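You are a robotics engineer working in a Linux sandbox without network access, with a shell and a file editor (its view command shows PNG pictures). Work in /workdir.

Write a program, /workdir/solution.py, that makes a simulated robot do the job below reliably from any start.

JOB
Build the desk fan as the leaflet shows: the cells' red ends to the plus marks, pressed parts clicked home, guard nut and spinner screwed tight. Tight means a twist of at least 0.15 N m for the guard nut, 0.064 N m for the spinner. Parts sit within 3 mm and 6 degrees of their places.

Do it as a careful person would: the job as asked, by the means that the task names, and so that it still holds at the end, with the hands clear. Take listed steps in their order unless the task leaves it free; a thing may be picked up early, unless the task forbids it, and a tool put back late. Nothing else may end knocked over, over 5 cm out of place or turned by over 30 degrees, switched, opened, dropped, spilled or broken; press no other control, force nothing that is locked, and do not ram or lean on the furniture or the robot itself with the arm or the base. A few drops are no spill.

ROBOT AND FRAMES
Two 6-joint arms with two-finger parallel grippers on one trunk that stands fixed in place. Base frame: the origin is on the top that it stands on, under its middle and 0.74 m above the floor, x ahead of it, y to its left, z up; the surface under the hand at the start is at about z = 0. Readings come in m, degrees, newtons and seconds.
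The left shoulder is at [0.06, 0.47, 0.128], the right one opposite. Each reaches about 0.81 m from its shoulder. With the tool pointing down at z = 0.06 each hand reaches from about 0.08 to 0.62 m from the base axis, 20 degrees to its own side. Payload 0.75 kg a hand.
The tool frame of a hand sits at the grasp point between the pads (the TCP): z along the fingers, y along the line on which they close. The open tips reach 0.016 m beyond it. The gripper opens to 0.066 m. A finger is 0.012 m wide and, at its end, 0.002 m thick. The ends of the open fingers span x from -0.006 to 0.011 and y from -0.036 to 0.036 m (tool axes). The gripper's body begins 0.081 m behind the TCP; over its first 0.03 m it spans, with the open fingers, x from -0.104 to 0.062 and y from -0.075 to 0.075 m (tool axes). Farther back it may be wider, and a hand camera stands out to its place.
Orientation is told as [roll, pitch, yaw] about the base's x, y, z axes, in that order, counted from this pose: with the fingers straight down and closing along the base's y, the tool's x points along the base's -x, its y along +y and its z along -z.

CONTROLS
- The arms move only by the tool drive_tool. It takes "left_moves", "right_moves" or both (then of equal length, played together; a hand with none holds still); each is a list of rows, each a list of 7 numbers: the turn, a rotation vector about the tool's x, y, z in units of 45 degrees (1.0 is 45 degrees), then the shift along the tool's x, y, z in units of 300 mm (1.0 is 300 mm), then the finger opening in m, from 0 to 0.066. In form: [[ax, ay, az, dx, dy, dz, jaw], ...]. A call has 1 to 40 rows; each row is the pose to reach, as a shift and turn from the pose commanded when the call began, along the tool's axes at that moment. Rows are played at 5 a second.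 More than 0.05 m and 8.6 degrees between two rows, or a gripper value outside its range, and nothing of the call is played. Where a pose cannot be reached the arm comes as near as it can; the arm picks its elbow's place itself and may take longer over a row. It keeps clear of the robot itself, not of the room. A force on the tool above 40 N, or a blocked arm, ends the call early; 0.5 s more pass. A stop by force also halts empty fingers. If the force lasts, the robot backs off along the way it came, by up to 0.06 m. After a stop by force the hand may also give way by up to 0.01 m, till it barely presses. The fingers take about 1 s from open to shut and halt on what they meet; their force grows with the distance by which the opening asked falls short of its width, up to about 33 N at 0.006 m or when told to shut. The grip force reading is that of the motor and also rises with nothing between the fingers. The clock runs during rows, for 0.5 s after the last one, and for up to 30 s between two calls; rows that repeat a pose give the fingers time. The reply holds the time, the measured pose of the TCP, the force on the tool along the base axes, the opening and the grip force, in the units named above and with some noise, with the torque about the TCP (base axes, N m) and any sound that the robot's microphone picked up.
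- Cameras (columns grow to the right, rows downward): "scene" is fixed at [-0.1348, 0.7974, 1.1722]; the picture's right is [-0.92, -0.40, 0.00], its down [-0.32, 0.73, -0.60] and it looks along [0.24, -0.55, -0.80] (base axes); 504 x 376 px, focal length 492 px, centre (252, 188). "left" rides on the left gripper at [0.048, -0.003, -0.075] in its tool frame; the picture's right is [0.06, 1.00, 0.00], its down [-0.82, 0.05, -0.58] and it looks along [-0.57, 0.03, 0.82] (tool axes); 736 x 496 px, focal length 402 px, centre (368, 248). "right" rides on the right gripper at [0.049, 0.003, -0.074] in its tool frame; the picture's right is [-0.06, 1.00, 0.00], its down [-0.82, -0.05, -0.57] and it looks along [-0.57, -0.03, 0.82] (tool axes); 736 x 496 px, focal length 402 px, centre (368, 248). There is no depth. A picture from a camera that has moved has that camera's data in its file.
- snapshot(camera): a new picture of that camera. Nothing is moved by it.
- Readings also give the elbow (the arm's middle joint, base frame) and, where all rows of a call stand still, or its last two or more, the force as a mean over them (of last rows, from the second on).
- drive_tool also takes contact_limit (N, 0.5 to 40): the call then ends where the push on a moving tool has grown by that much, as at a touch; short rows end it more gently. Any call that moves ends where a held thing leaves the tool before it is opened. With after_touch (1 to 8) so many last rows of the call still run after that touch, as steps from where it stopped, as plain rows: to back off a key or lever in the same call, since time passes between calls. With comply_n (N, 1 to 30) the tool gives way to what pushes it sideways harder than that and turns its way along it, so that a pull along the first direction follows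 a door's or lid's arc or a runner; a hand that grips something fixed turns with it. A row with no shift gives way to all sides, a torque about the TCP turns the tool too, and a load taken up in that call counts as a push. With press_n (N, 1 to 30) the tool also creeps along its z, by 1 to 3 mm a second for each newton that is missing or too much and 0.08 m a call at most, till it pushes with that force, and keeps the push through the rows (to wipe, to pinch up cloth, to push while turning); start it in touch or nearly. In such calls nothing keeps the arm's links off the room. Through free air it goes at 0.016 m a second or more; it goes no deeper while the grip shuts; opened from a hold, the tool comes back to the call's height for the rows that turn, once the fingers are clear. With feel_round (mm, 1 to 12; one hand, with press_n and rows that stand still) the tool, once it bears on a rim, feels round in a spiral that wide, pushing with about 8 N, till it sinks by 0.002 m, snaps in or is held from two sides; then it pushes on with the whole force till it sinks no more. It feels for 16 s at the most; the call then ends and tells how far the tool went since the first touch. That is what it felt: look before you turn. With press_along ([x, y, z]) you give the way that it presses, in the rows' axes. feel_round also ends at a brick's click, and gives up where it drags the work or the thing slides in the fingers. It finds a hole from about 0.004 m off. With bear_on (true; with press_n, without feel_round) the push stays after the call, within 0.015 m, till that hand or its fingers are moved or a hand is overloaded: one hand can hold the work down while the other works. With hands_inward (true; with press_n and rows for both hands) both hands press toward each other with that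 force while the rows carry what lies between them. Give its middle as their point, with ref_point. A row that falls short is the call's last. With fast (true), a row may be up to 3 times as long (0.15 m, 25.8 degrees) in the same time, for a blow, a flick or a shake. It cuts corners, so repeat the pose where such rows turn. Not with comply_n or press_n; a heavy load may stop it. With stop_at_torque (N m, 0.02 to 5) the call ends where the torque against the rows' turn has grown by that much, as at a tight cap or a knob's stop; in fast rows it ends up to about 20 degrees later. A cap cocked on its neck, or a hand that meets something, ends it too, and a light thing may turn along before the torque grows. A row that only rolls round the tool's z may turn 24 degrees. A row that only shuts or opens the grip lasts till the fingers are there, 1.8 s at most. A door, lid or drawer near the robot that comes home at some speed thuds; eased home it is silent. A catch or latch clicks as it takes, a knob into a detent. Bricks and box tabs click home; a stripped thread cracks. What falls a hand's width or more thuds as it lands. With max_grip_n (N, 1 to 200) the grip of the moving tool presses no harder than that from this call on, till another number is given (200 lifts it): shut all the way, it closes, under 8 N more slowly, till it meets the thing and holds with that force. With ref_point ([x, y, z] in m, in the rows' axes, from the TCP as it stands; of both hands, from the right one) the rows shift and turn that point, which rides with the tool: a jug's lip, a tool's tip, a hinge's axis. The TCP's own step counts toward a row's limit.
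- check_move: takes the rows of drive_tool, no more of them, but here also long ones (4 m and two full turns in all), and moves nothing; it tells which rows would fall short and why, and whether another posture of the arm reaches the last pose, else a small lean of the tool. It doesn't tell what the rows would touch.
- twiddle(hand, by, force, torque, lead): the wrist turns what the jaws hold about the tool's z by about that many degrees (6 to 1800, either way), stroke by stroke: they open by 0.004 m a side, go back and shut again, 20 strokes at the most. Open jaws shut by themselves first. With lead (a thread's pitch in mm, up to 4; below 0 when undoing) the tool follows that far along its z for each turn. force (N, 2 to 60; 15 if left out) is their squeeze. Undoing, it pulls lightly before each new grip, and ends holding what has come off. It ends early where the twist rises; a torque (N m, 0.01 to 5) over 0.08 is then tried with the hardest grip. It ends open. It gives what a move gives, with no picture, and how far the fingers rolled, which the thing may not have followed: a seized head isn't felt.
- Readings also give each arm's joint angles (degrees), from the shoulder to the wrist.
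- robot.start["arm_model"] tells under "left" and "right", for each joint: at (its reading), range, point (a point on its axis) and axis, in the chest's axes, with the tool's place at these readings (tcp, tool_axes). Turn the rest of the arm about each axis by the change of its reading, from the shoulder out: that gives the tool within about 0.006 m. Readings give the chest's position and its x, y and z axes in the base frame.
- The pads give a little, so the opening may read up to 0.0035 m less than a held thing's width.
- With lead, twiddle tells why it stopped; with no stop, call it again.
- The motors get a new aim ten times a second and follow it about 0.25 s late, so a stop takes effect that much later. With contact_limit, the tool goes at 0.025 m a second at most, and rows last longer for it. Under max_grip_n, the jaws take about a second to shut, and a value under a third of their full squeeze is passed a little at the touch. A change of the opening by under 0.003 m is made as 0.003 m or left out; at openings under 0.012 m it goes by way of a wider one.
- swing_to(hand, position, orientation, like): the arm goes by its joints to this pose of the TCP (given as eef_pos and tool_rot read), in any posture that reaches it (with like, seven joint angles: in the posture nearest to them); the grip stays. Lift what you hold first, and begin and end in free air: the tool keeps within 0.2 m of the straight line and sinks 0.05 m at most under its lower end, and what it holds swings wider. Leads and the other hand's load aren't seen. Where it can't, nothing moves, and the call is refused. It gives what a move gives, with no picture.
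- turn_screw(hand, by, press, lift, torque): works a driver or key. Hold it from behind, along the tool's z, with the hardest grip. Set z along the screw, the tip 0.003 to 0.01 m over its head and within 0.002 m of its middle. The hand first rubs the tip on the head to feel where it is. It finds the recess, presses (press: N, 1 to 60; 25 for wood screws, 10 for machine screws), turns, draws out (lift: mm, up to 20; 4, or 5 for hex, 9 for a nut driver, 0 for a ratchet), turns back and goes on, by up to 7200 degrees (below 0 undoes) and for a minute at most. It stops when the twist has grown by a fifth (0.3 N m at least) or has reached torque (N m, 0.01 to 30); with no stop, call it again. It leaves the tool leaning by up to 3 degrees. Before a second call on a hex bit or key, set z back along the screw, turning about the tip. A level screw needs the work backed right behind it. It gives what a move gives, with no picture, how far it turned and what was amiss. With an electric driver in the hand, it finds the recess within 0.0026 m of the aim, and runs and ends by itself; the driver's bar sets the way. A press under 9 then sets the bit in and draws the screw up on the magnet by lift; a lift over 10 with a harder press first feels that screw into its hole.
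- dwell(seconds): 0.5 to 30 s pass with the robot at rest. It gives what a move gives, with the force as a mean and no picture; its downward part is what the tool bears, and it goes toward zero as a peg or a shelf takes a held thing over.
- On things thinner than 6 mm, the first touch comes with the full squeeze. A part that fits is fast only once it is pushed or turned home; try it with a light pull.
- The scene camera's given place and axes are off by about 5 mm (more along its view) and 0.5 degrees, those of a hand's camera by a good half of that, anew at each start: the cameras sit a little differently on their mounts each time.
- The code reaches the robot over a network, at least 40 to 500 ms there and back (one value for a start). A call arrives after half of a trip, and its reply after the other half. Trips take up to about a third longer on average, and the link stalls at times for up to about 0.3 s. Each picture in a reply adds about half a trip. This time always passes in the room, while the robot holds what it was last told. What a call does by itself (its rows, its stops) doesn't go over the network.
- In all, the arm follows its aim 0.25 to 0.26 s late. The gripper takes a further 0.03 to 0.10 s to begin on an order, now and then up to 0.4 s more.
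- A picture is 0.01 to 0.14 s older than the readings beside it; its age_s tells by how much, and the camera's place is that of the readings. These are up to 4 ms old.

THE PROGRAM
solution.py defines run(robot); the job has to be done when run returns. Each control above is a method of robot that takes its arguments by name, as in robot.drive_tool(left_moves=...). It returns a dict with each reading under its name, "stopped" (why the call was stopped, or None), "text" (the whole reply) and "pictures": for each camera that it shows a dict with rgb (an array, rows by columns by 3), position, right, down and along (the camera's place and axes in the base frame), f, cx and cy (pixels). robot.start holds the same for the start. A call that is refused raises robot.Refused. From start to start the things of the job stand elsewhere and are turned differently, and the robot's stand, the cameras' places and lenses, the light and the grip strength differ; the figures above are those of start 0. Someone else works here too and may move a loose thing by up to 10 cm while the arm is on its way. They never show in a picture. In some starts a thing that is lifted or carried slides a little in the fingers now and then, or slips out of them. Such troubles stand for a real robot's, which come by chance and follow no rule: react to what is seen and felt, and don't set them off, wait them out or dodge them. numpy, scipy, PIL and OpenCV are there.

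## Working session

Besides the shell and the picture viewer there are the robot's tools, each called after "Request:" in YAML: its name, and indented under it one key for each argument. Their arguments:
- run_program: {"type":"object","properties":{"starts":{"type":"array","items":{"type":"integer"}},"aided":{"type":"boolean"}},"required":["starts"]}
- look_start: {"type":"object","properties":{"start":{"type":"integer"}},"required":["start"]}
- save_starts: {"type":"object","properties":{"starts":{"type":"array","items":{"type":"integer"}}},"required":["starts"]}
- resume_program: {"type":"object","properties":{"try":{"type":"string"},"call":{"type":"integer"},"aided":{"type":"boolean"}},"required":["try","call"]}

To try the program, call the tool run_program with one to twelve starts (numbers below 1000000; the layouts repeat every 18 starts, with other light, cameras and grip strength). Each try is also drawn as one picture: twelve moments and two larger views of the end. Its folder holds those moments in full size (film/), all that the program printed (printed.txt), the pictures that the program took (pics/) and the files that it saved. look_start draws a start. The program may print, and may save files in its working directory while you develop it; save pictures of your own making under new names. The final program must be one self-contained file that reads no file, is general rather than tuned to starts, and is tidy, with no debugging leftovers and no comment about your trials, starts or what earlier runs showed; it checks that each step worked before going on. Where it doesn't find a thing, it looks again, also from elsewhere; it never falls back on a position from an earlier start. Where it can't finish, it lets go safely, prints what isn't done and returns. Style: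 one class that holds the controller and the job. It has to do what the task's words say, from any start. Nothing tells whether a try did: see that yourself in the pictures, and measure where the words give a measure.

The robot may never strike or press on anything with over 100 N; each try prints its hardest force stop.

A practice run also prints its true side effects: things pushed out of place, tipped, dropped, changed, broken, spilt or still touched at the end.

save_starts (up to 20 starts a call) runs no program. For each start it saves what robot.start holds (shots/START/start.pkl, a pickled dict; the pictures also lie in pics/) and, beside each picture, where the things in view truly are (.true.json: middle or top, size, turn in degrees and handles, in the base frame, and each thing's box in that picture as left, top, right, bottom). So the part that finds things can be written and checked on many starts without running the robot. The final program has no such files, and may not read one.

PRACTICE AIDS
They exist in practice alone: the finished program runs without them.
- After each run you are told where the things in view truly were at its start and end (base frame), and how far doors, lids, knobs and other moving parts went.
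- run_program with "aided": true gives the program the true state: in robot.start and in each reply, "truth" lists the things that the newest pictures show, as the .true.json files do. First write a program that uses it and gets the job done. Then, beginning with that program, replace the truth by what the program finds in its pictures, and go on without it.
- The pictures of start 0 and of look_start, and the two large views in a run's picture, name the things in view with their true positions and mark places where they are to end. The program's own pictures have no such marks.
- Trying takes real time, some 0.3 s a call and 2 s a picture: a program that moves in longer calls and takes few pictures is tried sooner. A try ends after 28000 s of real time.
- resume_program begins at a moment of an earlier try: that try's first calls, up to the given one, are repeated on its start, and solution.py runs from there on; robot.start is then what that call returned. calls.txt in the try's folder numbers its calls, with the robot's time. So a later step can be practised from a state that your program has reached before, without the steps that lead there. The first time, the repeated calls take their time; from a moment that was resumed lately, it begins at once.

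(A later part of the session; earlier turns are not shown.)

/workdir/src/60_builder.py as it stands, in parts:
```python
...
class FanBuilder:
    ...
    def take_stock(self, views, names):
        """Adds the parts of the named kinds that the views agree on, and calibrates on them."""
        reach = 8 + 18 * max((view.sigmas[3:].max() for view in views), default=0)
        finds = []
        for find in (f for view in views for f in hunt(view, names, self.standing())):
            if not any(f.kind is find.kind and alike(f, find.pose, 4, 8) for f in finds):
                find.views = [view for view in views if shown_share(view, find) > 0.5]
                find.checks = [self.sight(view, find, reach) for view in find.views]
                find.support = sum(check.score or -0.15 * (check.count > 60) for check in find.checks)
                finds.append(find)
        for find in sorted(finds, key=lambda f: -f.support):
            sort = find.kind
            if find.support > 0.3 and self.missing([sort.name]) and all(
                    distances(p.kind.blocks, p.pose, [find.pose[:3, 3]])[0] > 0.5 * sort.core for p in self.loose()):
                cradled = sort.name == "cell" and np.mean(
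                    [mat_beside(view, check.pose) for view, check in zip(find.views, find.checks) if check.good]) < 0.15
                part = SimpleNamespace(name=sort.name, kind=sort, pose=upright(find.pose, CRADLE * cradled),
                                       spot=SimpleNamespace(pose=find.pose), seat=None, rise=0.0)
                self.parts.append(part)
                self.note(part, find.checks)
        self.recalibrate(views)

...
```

```bash
cd /workdir; cat src/70_job.py src/80_run.py
```

```text
    # ------------------------------------------------------------ picking up and setting down

    def round_about(self, part):
        """What the hand has to keep clear of while it takes the part: not what the part lies on."""
        near = 40 if part.pose[2, 3] > 0 else 0
        fixtures = [f for f in self.fixtures if distances(f.kind.blocks, f.pose, [upright(part.pose)[:3, 3]])[0] > near]
        return fixtures + (self.standing(part) if part.seat is None else self.loose(part))

    def appraise(self, arm, part, hold, lean, things):
        """How good a grip is, with the fingers leaning about the line on which they close. None if it is no good."""
        grasp = raised(hold.tips, 5 * abs(np.sin(np.radians(lean)))) @ rot_y(lean) @ inverse(TIPS)
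        tool = part.pose @ grasp
        reach = min(slack(arm.name, tool), slack(arm.name, raised(tool, 30)))
        if reach < 0:
            return None
        gaps = np.minimum(hold.width + np.array([20, 12, 7] if part.seat is None else [part.kind.opening]), WIDEST)
        room, gap = max((min(self.clearance(tool, gap, things), (gap - hold.width) / 2), gap) for gap in gaps)
        score = min(room, 8) + min(reach, 12) / 2 - abs(lean) / 4 - abs(solve(arm.name, tool)[5]) / 100 - hold.cost
        return SimpleNamespace(score=score, easy=min(room, reach) > 3, arm=arm, width=hold.width, grasp=grasp,
                               gap=gap) if room > 1.5 else None

    def placing(self, arm, part, grip, goal):
        """Of the turns in which a part, held thus, fits a goal, the one that suits the arm best. None if none does."""
        in_fan, options = goal[2, 3] > 1, []
        things = self.fixtures + (self.loose(part) if in_fan else self.standing(part))
        gap = min(part.kind.grips[0].width + part.kind.opening, WIDEST)
        for turn in part.kind.turns:
            tool = goal @ rot_z(turn) @ inverse(grip)
            reach = min(slack(arm.name, raised(tool, up)) for up in (0, part.kind.entry + 25))
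            if reach > 0 and self.clearance(tool, gap, things) > 1:
                room = self.clearance(raised(tool, 8), gap, self.fan if in_fan else things)
                options.append((min(reach, 12) + min(room, 6) - abs(solve(arm.name, tool)[5]) / 60, turn))
        return rot_z(max(options)[1]) if options else None

    def choose(self, part, goals):
        """The best hand and grip to take the part to one of the goals, upright if that can be."""
        things, chosen = self.round_about(part), []
        for leans in LEANS:
            plans = [self.appraise(arm, part, hold, lean, things)
                     for arm in self.free_arms(part.pose[:3, 3]) for hold in part.kind.grips for lean in leans]
            for plan in sorted(filter(None, plans), key=lambda plan: -plan.score):
                if any(self.placing(plan.arm, part, inverse(plan.grasp), goal) is not None for goal in goals):
                    chosen.append(plan)
                    break
            if chosen and chosen[-1].easy:
                break
        return max(chosen, key=lambda plan: plan.score, default=None)

    def take(self, part, goals):
        """Picks the part up so that it can be brought to one of the goals. Returns the arm, or None if no grip serves."""
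        for arm in self.arms:
            if arm.part is part:
                return arm
        plan = self.choose(part, goals)
        if plan is None:
            return None
        arm, tool = plan.arm, part.pose @ plan.grasp
        arm.jaw = WIDEST
        self.travel(arm, self.lifted(arm, tool, tool[2, 3] + 60))
        stayed = self.locate(arm, part, 40)
        if stayed:
            arm.jaw = plan.gap
            over = np.clip(part.kind.height + 8 - (plan.grasp @ TIPS)[2, 3], 15, 22)
            self.glide(arm, raised(part.pose @ plan.grasp, over), speed=20)
            stayed = self.locate(arm, part)
        if not stayed:
            raise Setback(f"the {part.name} has moved")
        self.sink(arm, part.pose @ plan.grasp)
        grip = inverse(self.tool(arm)) @ part.pose
        grip[1, 3] = inverse(plan.grasp)[1, 3]
        self.set_jaw(arm, 0)
        self.play(arm, [arm.aim] * 2)
        if not max(plan.width - 4, 1) < self.gap(arm) < plan.width + 2:
            self.set_jaw(arm, plan.gap)
            raise Setback(f"the fingers have not got hold of the {part.name}")
        arm.part, arm.grip, arm.width = part, grip, self.gap(arm)
        self.rise(arm, 35)
        self.measure_grip(self.look(arm), again=False)
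        return arm

    def let_go(self, arm, part):
        self.push(arm, 0)
        arm.part = None
        self.set_jaw(arm, self.gap(arm) + part.kind.opening)
        self.rise(arm, 45)

    def set_down(self, arm, goals):
        """Stands the held part on the mat, at the first of the goals that the arm can serve."""
        part = arm.part
        turns = ((goal, self.placing(arm, part, arm.grip, goal)) for goal in goals)
        goal = next((goal @ turn for goal, turn in turns if turn is not None), None)
        if goal is None:
            raise Setback(f"there is no place to set the {part.name} down")
        self.travel(arm, raised(goal, 25) @ inverse(arm.grip))
        with suppress(Setback):
            self.measure_grip(self.look(arm))
            self.sink(arm, raised(goal, 2) @ inverse(arm.grip), within=1.0)
        self.glide(arm, raised(goal, -1.5) @ inverse(arm.grip), free=False)
        if arm.part is None:
            raise Setback(f"the {part.name} slipped out of the fingers")
        part.pose, part.seat = upright(self.tool(arm) @ arm.grip), None
        self.let_go(arm, part)
        self.locate(arm, part, 30)

    def hinders(self, thing, site, margin=0):
        """Whether a part would lie under the foot, or too near the guards when its turn comes."""
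        guard, names = imagined("back guard", site @ on_axis(0)), list(KIT)
        if norm((thing.pose - site)[:2, 3]) > thing.kind.radius + 190:
            return False
        if names.index(thing.kind.name) > names.index("back guard") and (
                apart(thing, guard) < 12 + margin
                or distances(guard.kind.blocks, guard.pose, [thing.pose[:3, 3]])[0] < 58 + margin):
            return True
        return apart(thing, imagined("foot", site)) < 22 + margin

    def free_spots(self, part):
        """Some clear places for the part, within easy reach and not far from where it is."""
        here, spots = part.pose[:2, 3], []
        others = self.standing(part) + self.fixtures
        places = [np.array([x, y]) for x in range(120, 521, 20) for y in range(-420, 421, 20)]
        for at in sorted(places, key=lambda at: norm(at - here)):
            spot = imagined(part.name, shift(*at) @ rot_z(yaw_of(part.pose)))
            rim = carry(spot.pose, spot.kind.rim)
            if (240 < min(norm(at - shoulder[:2]) for shoulder in SHOULDERS.values()) < 500
                    and all(norm(at - other[:2, 3]) > 30 for other in spots)
                    and distances(STAND, np.eye(4), rim).min() > 75
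                    and all((planes[:, :3] @ rim.T + planes[:, 3:]).max(0).min() > 40 for planes in self.walls)
                    and not self.hinders(spot, self.site, 12) and all(apart(spot, other) > 28 for other in others)):
                spots.append(spot.pose)
                if len(spots) == 10:
                    break
        return spots

    def put_aside(self, part):
        spots = self.free_spots(part)
        arm = self.take(part, spots)
        if arm is None:
            raise Setback(f"the {part.name} cannot be moved aside")
        self.set_down(arm, spots)

    # ------------------------------------------------------------ joining

    def line_up(self, arm):
        """Measures the part in the hand and the fan under it, in one picture."""
        view = self.look(arm)
        self.measure_grip(view)
        if not self.sight_fan(view):
            self.find_fan()
            raise Setback("the fan had moved")

    def insert(self, arm, seat):
        """Lowers the held part into its seat, pushes it down there and lets go."""
        part, sort = arm.part, arm.part.kind
        turn = self.placing(arm, part, arm.grip, self.fan[0].pose @ seat)
        if turn is None:
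            raise Setback(f"the {part.name} cannot reach its place as it is held")
        part.seat, clicks = seat @ turn, self.clicks

        def tool(up):
            return raised(self.place_of(part), up) @ inverse(arm.grip)

        def height():
            return self.tool(arm)[2, 3] - tool(0)[2, 3]

        self.travel(arm, tool(sort.entry + 22))
        self.line_up(arm)
        self.sink(arm, tool(sort.entry + 8), within=1.0, deep=2.0)
        self.line_up(arm)
        self.sink(arm, tool(sort.entry + 2))
        for up in range(sort.entry - 2, -1, -3):
            self.glide(arm, tool(up), free=False)
            if height() > up + 4 or self.clicks > clicks:
                break
        for force in (2, 3) if sort.name == "clip" else (4, 7, 11, 15, 19, 23, 27) if sort.clicks else (3, 3, 4):
            if self.clicks > clicks or not self.push(arm, force, tool(0)) or (force > 10 and height() > sort.stall):
                break
        if self.clicks <= clicks and height() > sort.stall:
            self.push(arm, 0)
            self.rise(arm, sort.entry + 15)
            raise Setback(f"the {part.name} does not go in")
        part.rise = max(height(), 0) if sort.thread else 1.6 * (sort.name == "clip" and self.clicks <= clicks)
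        part.pose = raised(self.place_of(part), part.rise)
        self.fan.append(part)
        self.let_go(arm, part)
        if self.clicks <= clicks:
            self.verify(arm, part)

    def verify(self, arm, part):
        """Makes sure that the part sits at its place; one that does not is no longer counted to the fan."""
        doubts = 0
        for view in chain([self.look(arm)], self.look_round(arm, carry(part.pose, part.kind.shape.middle), 200)):
            part.pose = raised(self.place_of(part), part.rise)
            found = self.sight_fan(view, part)
            if not found:
                self.find_fan()
            elif found.count > 25 and found.share > 0.5:
                miss = twist_of(inverse(raised(self.place_of(part), part.rise)) @ part.pose)
                if (norm(miss[:2]) < 2 and -4 < miss[2] < 2.2 and norm(miss[3:5]) < 3.5
                        and (part.kind.period != 180 or abs(miss[5]) < 4)):
                    return
                doubts += 1
                if doubts == 2:
                    self.fan = [p for p in self.fan if p is not part]
                    raise Setback(f"the {part.name} sits askew")
        self.lose(part, "is not in its place")

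    def twist(self, arm):
        """The torque in N m that holds the wrist back, its own friction included."""
        return -self.read_tool(arm.name)[:3, 2] @ self.reply[arm.name + "_moment"]

    def nudge(self, arm):
        self.roll(arm, 3)
        return self.twist(arm)

    def screw_grip(self, arm, part):
        """The upright tool on the part's axis, its wrist turned back for a stroke."""
        tool = raised(self.place_of(part), part.rise + part.kind.grips[0].tips[2, 3] + TIPS[2, 3]) @ DOWN
        return tool @ rot_z(STROKE[0] - solve(arm.name, tool)[5])

    def stroke(self, arm, part, friction):
        """Turns the gripped part as far as the wrist goes, and tells whether it has come tight.

        Pressing down keeps the foot from turning along."""
        needed = friction + part.kind.thread[1]
        while self.read_joints(arm)[5] < STROKE[1] - 5:
            self.push(arm, 6)
            free = self.roll(arm, STROKE[1] - self.read_joints(arm)[5], pace=8, stop_at_torque=0.04)
            if free and self.twist(arm) < friction + 0.05:
                break
            self.push(arm, 9)
            twists = [0.0]
            while len(twists) < 9 or (twists[-1] > needed - 0.05 and self.read_joints(arm)[5] < JOINT_RANGE[1, 5]):
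                twists.append(self.nudge(arm))
                if min(twists[-2:]) > needed:
                    return True
        return False

    def screw(self, part):
        """Turns a threaded part down, stroke by stroke, until it is tight on its seat."""
        arm = max(self.free_arms(part.pose[:3, 3]), key=lambda arm: slack(arm.name, self.screw_grip(arm, part)) - 5 * arm.parked)
        wide, friction = part.kind.grips[0].width + part.kind.opening - 1, None
        arm.jaw = wide
        self.travel(arm, raised(self.screw_grip(arm, part), 25))
        for _ in range(14):
            found = self.sight_fan(self.look(arm), part)
            if not found:
                self.find_fan()
                raise Setback("the fan had moved")
            if found.share > 0.6:
                part.rise = max((part.rise + part.pose[2, 3] - self.fitted("pod")[0].pose[2, 3]
                                 + self.fitted("pod")[0].seat[2, 3] - part.seat[2, 3]) / 2, 0)
            self.sink(arm, self.screw_grip(arm, part))
            self.set_jaw(arm, 0)
            self.push(arm, 3)
            if abs(self.gap(arm) + 1.5 - part.kind.grips[0].width) > 3:
                self.set_jaw(arm, wide)
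                self.verify(arm, part)
                raise Setback(f"the fingers have not got hold of the {part.name}")
            if friction is None:
                self.push(arm, 9)
                friction = min(np.median([self.nudge(arm) for _ in range(5)]), 0.15)
            tight = self.stroke(arm, part, friction)
            part.rise = max(part.rise - (self.read_joints(arm)[5] - STROKE[0]) / 360 * part.kind.thread[0], 0)
            self.push(arm, 0)
            self.set_jaw(arm, wide)
            self.glide(arm, raised(self.tool(arm), 5), free=False)
            if tight:
                break
            self.roll(arm, STROKE[0] - self.read_joints(arm)[5])
        else:
            raise Setback(f"the {part.name} does not come tight")
        part.rise = 0.0
        self.rise(arm, 40)
        self.verify(arm, part)

    def pressing_pose(self, arm, part, lean):
        """Where the tool is when its finger tips bear on the part's top, the hand leaning toward its shoulder."""
        top = raised(self.place_of(part), part.rise + part.kind.top[1])
        facing = wrap(bearing(top[:3, 3] - SHOULDERS[arm.name]) - yaw_of(top))
        turn = 180 * (abs(facing) > 90) if part.kind.period else facing
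        return top @ rot_z(turn) @ DOWN @ rot_y(-lean) @ inverse(TIPS) @ shift(-4 * (lean > 0))

    def clicks_due(self):
        return sum(part.kind.clicks for part in self.fan) - self.clicks

    def set_on(self, parts):
        """Sets a hand's finger tips on each of the parts. Returns for each the arm, its pose and a pose to retire to."""
        lean = 20 * (len(parts) - 1)

        def ease(arms):
            tools = [self.pressing_pose(arm, part, lean) for arm, part in zip(arms, parts)]
            wrists = [carry(tool, (0, 0, -130)) for tool in tools]
            return min(min(slack(arm.name, raised(tool, 25)), 10) for arm, tool in zip(arms, tools)) + norm(wrists[0] - wrists[-1]) / 5

        hands = []
        for arm, part in zip(max(permutations(self.arms, len(parts)), key=ease), parts):
            back = shift(*6 * lean * unit((SHOULDERS[arm.name] - part.pose[:3, 3]) * (1, 1, 0)))
            arm.jaw = part.kind.top[0]
            self.travel(arm, back @ raised(self.pressing_pose(arm, part, lean), 30), alone=not hands)
            self.glide(arm, raised(self.pressing_pose(arm, part, lean), 25), speed=25)
            if not self.sight_fan(self.look(arm)):
                self.find_fan()
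                raise Setback("the fan had moved")
            goal = self.pressing_pose(arm, part, lean)
            hands.append(SimpleNamespace(arm=arm, goal=goal, away=back @ raised(goal, 30)))
            if len(hands) < len(parts):
                self.glide(arm, hands[-1].away, speed=25)
        for hand in reversed(hands):
            self.glide(hand.arm, raised(hand.goal, 25), speed=25)
            self.sink(hand.arm, raised(hand.goal, 3))
        for hand in hands:
            self.glide(hand.arm, raised(hand.goal, -0.5), free=False)
        return hands

    def press(self, parts):
        """Presses on a part until nothing is left to click home.

        Of two parts, each is pressed in turn, while the other hand bears on the other part and keeps the balance."""
        hands = self.set_on(parts)
        limits = (31,) if len(hands) == 1 else (13, 13, 17, 17, 21, 21)
        for turn, most in enumerate(limits):
            due, presser = self.clicks_due(), hands[turn % len(hands)]
            for force in np.linspace(4, most, 7):
                if 0 < due <= self.clicks_due():
                    for hand in sorted(hands, key=lambda hand: hand is presser):
                        self.push(hand.arm, force if hand is presser else max(force - 5, 3), hand.goal)
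            for hand in sorted(hands, key=lambda hand: hand is not presser) * (due > 0):
                self.push(hand.arm, 3)
        for hand in hands:
            self.push(hand.arm, 0)
        for hand in hands:
            self.glide(hand.arm, raised(hand.goal, 25), speed=20)
            self.glide(hand.arm, hand.away, speed=25)
        for part in parts:
            part.rise *= bool(part.kind.thread)

    def make_fast(self):
        """Presses on the fan until every joint that clicks has been heard to, or has borne the full force.

        One clip alone is not pressed, since that would lever the pod out of the yoke."""
        clips = sorted(self.fitted("clip"), key=lambda clip: -clip.rise)
        axial = [p for p in self.fan[1:] if norm((p.seat - on_axis(0))[:2, 3]) < 1][-1:]
        newest = clips if self.fan[-1].name == "clip" else self.fan[-1:]
        for parts in (newest, axial, clips):
            if self.clicks_due() > 0 and parts:
                self.press(parts)
        if self.clicks_due() > 0:
            for part in newest:
                self.verify(self.free_arms(part.pose[:3, 3])[0], part)
        self.clicks += self.clicks_due()

    # ------------------------------------------------------------ the steps

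    def survey(self):
        """Finds the parts, the leaflet and what else is on the mat, and calibrates the arms on the way."""
        sweeps = [self.sweep(arm, DETOURS[self.sweeps % len(DETOURS)]) for arm in self.arms]
        views, self.sweeps = sweeps[0] + sweeps[1], self.sweeps + 1
        for view in sweeps[0][:2] + sweeps[1][:2]:
            self.sight_fingers(view)
        self.recalibrate(views)
        for names in (["foot"], ["back guard", "front guard", "propeller"], ["pod", "yoke", "lid", "cell", "cap"],
                      ["nut", "spinner", "knob", "clip"]):
            self.take_stock(views, self.missing(names))
        if self.missing():
            raise Setback("not found: " + ", ".join(self.missing()))
        bare, covered = np.any([read_mat(view, self.parts) for view in views], axis=0)
        self.fixtures, leaflet = find_fixtures(covered & ~bare), find_leaflet(covered & ~bare)
        if leaflet:
            self.walls = [wedge(*leaflet), np.array([[-1, 0, 0, leaflet[0] + 185]])]

    def choose_site(self):
        """Where to build: in reach of both hands, with the guards' ears pointing ahead, and with little in the way."""
        options = []
        for x, y, yaw in product(range(220, 291, 10), range(-30, 41, 5), (180, 0)):
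            site = shift(x, y) @ rot_z(yaw) @ inverse(on_axis(0))
            far = max(norm(shoulder[:2] - (x, y)) for shoulder in SHOULDERS.values())
            if far < 532:
                room = min([apart(imagined("foot", site), fixture) for fixture in self.fixtures] + [8])
                moves = sum(1 + p.kind.radius / 30 for p in self.parts if p.name != "foot" and self.hinders(p, site))
                options.append((moves - 3 * room + norm(IDEAL_AXIS - (x, y)) / 25 + (yaw == 0), site))
        return min(options, key=lambda option: option[0])[1]

    def place_foot(self):
        """Clears the site, stands the foot on it, and calibrates both arms closely there."""
        foot = next(p for p in self.parts if p.name == "foot")
        if self.site is None:
            self.site = self.choose_site()
        for part in [arm.part for arm in self.arms if arm.part and arm.part is not foot] + self.loose(foot):
            if any(arm.part is part for arm in self.arms) or self.hinders(part, self.site):
                self.put_aside(part)
        if any(arm.part is foot for arm in self.arms) or not alike(foot, self.site, 8, 6):
            arm = self.take(foot, [self.site])
            if arm is None:
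                raise Setback("the foot cannot be brought to the site")
            self.set_down(arm, [self.site])
        for arm in sorted(self.arms, key=lambda arm: arm.parked):
            finds = [self.sight(view, foot, 40) for view in self.look_round(arm, foot.pose[:3, 3], 190)]
            if sum(found.good and alike(foot, found.pose, 8, 3) for found in finds) < 2:
                self.lose(foot, "is not on the site")
            self.note(foot, finds)
        self.recalibrate()
        foot.seat = np.eye(4)
        self.fan.append(foot)

    def install(self, name, index):
        """Brings a part to its seat in the fan and makes it fast there."""
        sort = KIT[name]
        if len(self.fitted(name)) <= index:
            goal = self.fan[0].pose @ sort.seats[index]
            part = min((p for p in self.parts if p.name == name and all(p is not q for q in self.fan)),
                       key=lambda p: norm((p.pose - goal)[:2, 3]) * all(arm.part is not p for arm in self.arms))
            arm = self.take(part, [goal])
            if arm is None:
                self.put_aside(part)
                raise Setback(f"the {name} has to be gripped anew")
            self.insert(arm, sort.seats[index])
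        if sort.thread:
            self.screw(self.fan[-1])
        if name != "clip" or index == 1:
            self.make_fast()

    def recover(self, put_down):
        """Gets the hands clear after a setback, and finds what has been lost."""
        for arm in self.arms:
            if not arm.parked and self.tool(arm)[2, 3] < 210:
                if not arm.part:
                    self.set_jaw(arm, self.gap(arm) + 6)
                self.rise(arm, 30)
            if arm.part and put_down:
                self.put_aside(arm.part)
        if self.last_seen is not None and self.missing():
            self.search()

    def persist(self, label, method, *arguments):
        for attempt in range(8):
            try:
                if attempt:
                    self.recover(put_down=attempt % 3 == 2)
                getattr(self, method)(*arguments)
                return True
            except (Setback, self.robot.Refused) as trouble:
                print(f"Trouble with {label}: {trouble}.")
        return False

    def build(self):
        while self.steps and self.persist(*self.steps[0]):
            self.steps.pop(0)
        for arm in self.arms:
            with suppress(Setback, self.robot.Refused):
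                if arm.part:
                    self.put_aside(arm.part)
            with suppress(Setback, self.robot.Refused):
                self.park(arm)
        print("Not done: " + ", ".join(step[0] for step in self.steps) + "." if self.steps else "The fan is built.")


def run(robot):
    FanBuilder(robot).build()
```

```bash
cd /workdir; cat dev/devkit.py dev/build.sh dev/show.py
```

```text
# ---- dev only
import pickle, time, sys, os, traceback
np.set_printoptions(suppress=True, linewidth=200, precision=1)
cv2.setNumThreads(1)
TRUE = {'weighted foot':'foot','long cell':'cell','battery lid':'lid','speed knob':'knob','yoke':'yoke','motor pod':'pod','back guard':'back guard','guard nut':'nut','three-blade propeller':'propeller','spinner':'spinner','front guard':'front guard','rim clip':'clip','centre cap':'cap'}
OUT = open('dev.txt', 'a')
def tp(t): return shift(t['centre'][0]*1000, t['centre'][1]*1000, 0) @ rot_z(t['yaw'])
class Spy:
    def __init__(s, robot): s._r = robot; s.start = robot.start; s.Refused = robot.Refused; s.n = 0; s.shot = None; s.log = []
    def __getattr__(s, name):
        def f(**kw):
            s.n += 1
            try: r = getattr(s._r, name)(**kw)
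            except s.Refused as e: print('   #%d %s REFUSED %s' % (s.n, name, str(e)[:200]), file=OUT, flush=True); raise
            if name == 'snapshot': s.shot = r
            else: s.log.append((s.n, name, kw, {k: v for k, v in r.items() if k not in ('pictures', 'truth', 'text')}))
            extra = {k: v for k, v in r.items() if v and not (k.startswith(('left_', 'right_', 'chest', 'stopped in')) or 'joints allow' in k or k in ('text', 'clock', 'pictures', 'truth', 'stops so far'))}
            if extra and name != 'snapshot' or 'heard' in extra: print('   #%d %s %s' % (s.n, name, str(extra)[:260]), file=OUT, flush=True)
            return r
        return f
class Dev(FanBuilder):
    def __init__(s, robot, resume=None):
        s.shots = 0; s.tag = ''; s.t0 = time.time(); s.detail = False
        if resume: s.robot = Spy(robot); s.restore('/workdir/runs/%s.pkl' % resume); s.call('dwell', seconds=0.5); s.robot.n = s.calls + 1
        else: super().__init__(Spy(robot))
    def look(s, arm):
        v = super().look(arm); s.shots += 1; v.name = '%03d_%s_%s' % (s.shots, arm.name[0], s.tag); v.truth = s.robot.shot.get('truth')
        p = s.robot.shot['pictures'][arm.name]; v.raw = p['rgb']
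        pickle.dump(dict(pic=p, arm={k: x for k, x in vars(arm).items() if k != 'part'}, held=arm.part and arm.part.name, joints=v.joints, gap=v.gap, truth=v.truth, n=s.robot.n,
                         parts=[(q.name, 'fitted' if any(q is f for f in s.fan) else 'loose', q.pose, q.seat, q.rise) for q in s.parts], fan=[q.name for q in s.fan], tools={a.name: s.tool(a) for a in s.arms}), open(v.name + '.pkl', 'wb'))
        return v
    def say(s, *a): print('[%d t%.0f r%.0f p%d]' % (s.robot.n, s.reply['clock'], time.time() - s.t0, s.shots), *[round(float(x), 2) if isinstance(x, float) else x for x in a], file=OUT, flush=True)
    def checkpoint(s, name):
        s.calls = s.robot.n; kinds = [p.kind for p in s.parts]
        for p in s.parts: p.kind = None
        pickle.dump({k: v for k, v in vars(s).items() if k not in ('robot', 'reply', 't0')}, open('cp_%s.pkl' % name, 'wb'))
        for p, k in zip(s.parts, kinds): p.kind = k
        s.say('=====', name)
    def restore(s, path):
        vars(s).update(pickle.load(open(path, 'rb')))
        for p in s.parts: p.kind = KIT[p.name]
    def persist(s, label, method, *a):
        s.tag = ''.join(map(str, a)).replace(' ', '') or method; s.checkpoint(s.tag); ok = super().persist(label, method, *a); s.truths(); return ok
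    def recover(s, put_down): s.say('RECOVER after', s.why, put_down); return super().recover(put_down)
    def true_pose(s, part):
        c = [t for t in (s.robot.shot or {}).get('truth') or [] if TRUE.get(t['name']) == part.name]
        return min(c, key=lambda t: norm((tp(t) - part.pose)[:2, 3])) if c else None
    def truths(s):
        T = (s.robot.shot or {}).get('truth') or []; f = [t for t in T if t['name'] == 'weighted foot']
        if f and s.fan:
            F = inverse(tp(f[0])); s.say('  truth foot', f[0]['centre'][:2], f[0]['yaw'], [(TRUE[t['name']], *carry(F, 1000 * np.array(t['centre'])).round().astype(int).tolist(), round(wrap(t['yaw'] - f[0]['yaw']))) for t in T if TRUE.get(t['name']) in [p.name for p in s.fan[-2:]] and t is not f[0] and norm(carry(F, 1000 * np.array(t['centre']))[:2]) < 100])
    def survey(s):
        super().survey(); s.say('walls', [int(w[0, 3]) for w in s.walls], 'fixtures', [np.r_[f.pose[:2, 3], 2 * f.kind.blocks[0, 2:4]].astype(int).tolist() for f in s.fixtures])
    def choose_site(s):
        t = super().choose_site(); s.say('site', (t @ on_axis(0))[:2, 3], yaw_of(t), [p.name for p in s.parts if p.name != 'foot' and s.hinders(p, t)]); return t
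    def recalibrate(s, views=()):
        super().recalibrate(views)
        if not views: s.say('calib', *[a.offsets for a in s.arms], max(x.misfit for x in s.sightings))
    def take_stock(s, views, names):
        n = len(s.parts); super().take_stock(views, names)
        if s.site is not None: s.say('stock', names, [(p.name, p.pose[:3, 3].round()) for p in s.parts[n:]])
    def choose(s, part, goals):
        p = super().choose(part, goals)
        s.say('choose', part.name, part.pose[:3, 3], *(['NONE'] if p is None else [p.arm.name, 'lean %.0f gap %.0f score %.1f' % (180 - tilt_of(p.grasp), p.gap, p.score), 'q', solve(p.arm.name, part.pose @ p.grasp).round()])); return p
    def sight(s, view, thing, reach=0):
        f = super().sight(view, thing, reach)
        if s.site is not None and hasattr(thing, 'name'): s.say('  sight', thing.name, '%.2f %.2f %d' % (f.share, f.outline, f.count), '' if f.good else 'BAD', twist_of(inverse(thing.pose) @ f.pose)[[0, 1, 5]])
        return f
    def measure_grip(s, view, again=True):
        g = view.arm.grip; f = super().measure_grip(view, again)
        s.say('  held %.2f %d' % (f.share, f.count), twist_of(inverse(TIPS) @ view.arm.grip @ inverse(g) @ TIPS), 'gap', view.gap); return f
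    def sight_fan(s, view, doubtful=None):
        global fit
        old = s.fan[0].pose; keep = fit; got = []
        def spy(*a, **k): got.append(keep(*a, **k)); return got[-1]
        fit = spy
        try: r = super().sight_fan(view, doubtful)
        finally: fit = keep
        names = [p.name for p in s.fan] + ['?']
        s.say('  fan', '' if r else 'NOMATCH', ' '.join('%s %.2f/%d' % (n[:5], f.share, f.count) for n, f in zip(names, got[0]) if f.count > 15), twist_of(inverse(old) @ s.fan[0].pose)[[0, 1, 2, 5]],
              *(['miss', doubtful.name, twist_of(inverse(raised(s.place_of(doubtful), doubtful.rise)) @ doubtful.pose), 'rise', float(doubtful.rise)] if doubtful is not None else []))
        return r
    def offs(s, arm):
        if arm.part and arm.part.seat is not None:
            return (s.tool(arm) @ arm.grip - s.place_of(arm.part))[:3, 3]
    def sink(s, arm, goal, **k):
        n = s.robot.n; super().sink(arm, goal, **k)
        if s.robot.n - n > 9: s.say('  sink', s.robot.n - n, (s.tool(arm) - goal)[:3, 3])
    def glide(s, arm, goal, speed=12, rest=2, free=True):
        r = super().glide(arm, goal, speed, rest, free)
        if not free and s.offs(arm) is not None: s.trail = getattr(s, 'trail', []) + ['%.1f(%.1f)' % (s.offs(arm)[2], norm(s.offs(arm)[:2]))]
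        return r
    def push(s, arm, force, over=None):
        r = super().push(arm, force, over)
        if over is not None:
            s.say('  push', arm.name[0], force, (s.tool(arm) - over)[:3, 3], 'F', np.round(s.reply[arm.name + '_ft_force']), ' '.join(getattr(s, 'trail', []))); s.trail = []
        return r
    def twist(s, arm):
        m = super().twist(arm); key = s.robot.n
        if getattr(s, 'twisted', None) != key: s.twisted = key; s.twists = getattr(s, 'twists', []) + ['%.0f:%.2f' % (s.read_joints(arm)[5], m)]
        return m
    def stroke(s, arm, part, friction):
        z = s.tool(arm)[:3, 3]; r = super().stroke(arm, part, friction); s.say('  stroke', r, float(friction), ' '.join(s.twists), s.tool(arm)[:3, 3] - z); s.twists = []; return r
    def press(s, parts): s.say('press', [p.name for p in parts], s.clicks_due()); super().press(parts); s.say('pressed', s.clicks_due())
_init = Setback.__init__
def _note(e, *a): _init(e, *a); Dev.why = a[0]; print('   SETBACK', a[0], file=OUT, flush=True)
Setback.__init__ = _note; Dev.why = ''
def run(robot):
    s = Dev(robot, RESUME)
    try: s.build()
    except Exception: traceback.print_exc(file=OUT); OUT.flush(); raise
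    finally: s.say('END', s.steps[:1], 'cpu', time.process_time()); pickle.dump(s.robot.log, open('log.pkl', 'wb'))
#!/bin/bash
# usage: build.sh            -> final program
#        build.sh dev [RUN/cp_name]  -> logging build (resuming from a checkpoint if given)
cd /workdir
if [ -n "$1" ]; then (cat src/[1-7]*.py dev/devkit.py; echo "RESUME = '$2'"; [ -n "$3" ] && cat dev/$3) > solution.py; else cat src/[1-8]*.py > solution.py; fi
python -m py_compile solution.py && wc -l solution.py
import sys,pickle,glob,cv2,numpy as np
sys.path.insert(0,'/workdir/dev'); from mont import mont
# show.py run cols scale x0,y0,x1,y1 n1 n2 ...   (suffix r = turn upside down)
run,cols,scale=sys.argv[1],int(sys.argv[2]),float(sys.argv[3]); x0,y0,x1,y1=map(int,sys.argv[4].split(','))
ims=[];names=[]
for n in sys.argv[5:]:
    f=glob.glob(f'/workdir/runs/{run}*/{int(n.rstrip("r")):03d}_*.pkl')[0]; im=pickle.load(open(f,'rb'))['pic']['rgb'][y0:y1,x0:x1,::-1]
    if n.endswith('r'): im=im[::-1,::-1]
    ims.append((255*(im/255.)**0.85).astype(np.uint8)); names.append(f.split('/')[-1][:-4])
cv2.imwrite('/workdir/dev/m1.png',mont(ims,cols,scale,names))
```

```bash
cd /workdir; sed -i 's/if check.good\]) < 0.15/if check.good]) < 0.4/' src/60_builder.py; grep -n "check.good\])" src/60_builder.py; dev/build.sh dev; tail -2 runs/023_start2/dev.txt | cut -c1-200; tail -1 runs/022_start4/dev.txt | cut -c1-200; ls runs/023_start2 | head -30; cat runs/023_start2/printed.txt | tail -20
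cat > dev/summ.sh <<'E'
#!/bin/bash
# summ.sh RUN : short account of each start of a run
cd /workdir/runs
for d in $1*; do echo "== $d"; grep -E "SETBACK|Traceback|Error|END|REFUSED|pop|thud|crack|site |stopped|stock" $d/dev.txt | cut -c1-${2:-150} | head -${3:-25}; done
E
chmod +x dev/summ.sh
```

```text
339:                    [mat_beside(view, check.pose) for view, check in zip(find.views, find.checks) if check.good]) < 0.4
2106 solution.py
[895 t1572 r620 p129]   truth foot [0.24, 0.033] 179.0 [('clip', -77, 33, 135, -45), ('clip', 77, 32, 135, 11), ('cap', -1, 33, 182, -13)]
[896 t1576 r621 p129] END [] cpu 19.97
[769 t1406 r1149 p132] END [('fitting the propeller', 'install', 'propeller', 0)] cpu 75.17
082_l_propeller0.pkl
083_l_propeller0.pkl
084_l_propeller0.pkl
085_l_propeller0.pkl
086_l_propeller0.pkl
087_l_propeller0.pkl
088_r_spinner0.pkl
089_r_spinner0.pkl
090_r_spinner0.pkl
091_r_spinner0.pkl
092_r_spinner0.pkl
093_r_spinner0.pkl
094_r_spinner0.pkl
095_r_spinner0.pkl
096_r_spinner0.pkl
097_r_spinner0.pkl
098_r_spinner0.pkl
099_r_spinner0.pkl
100_r_spinner0.pkl
101_r_spinner0.pkl
102_r_spinner0.pkl
103_r_frontguard0.pkl
104_r_frontguard0.pkl
105_r_frontguard0.pkl
106_r_frontguard0.pkl
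107_r_frontguard0.pkl
108_r_frontguard0.pkl
109_r_clip0.pkl
110_r_clip0.pkl
111_r_clip0.pkl
Trouble with fitting the clip: the clip does not go in.
The fan is built.
```

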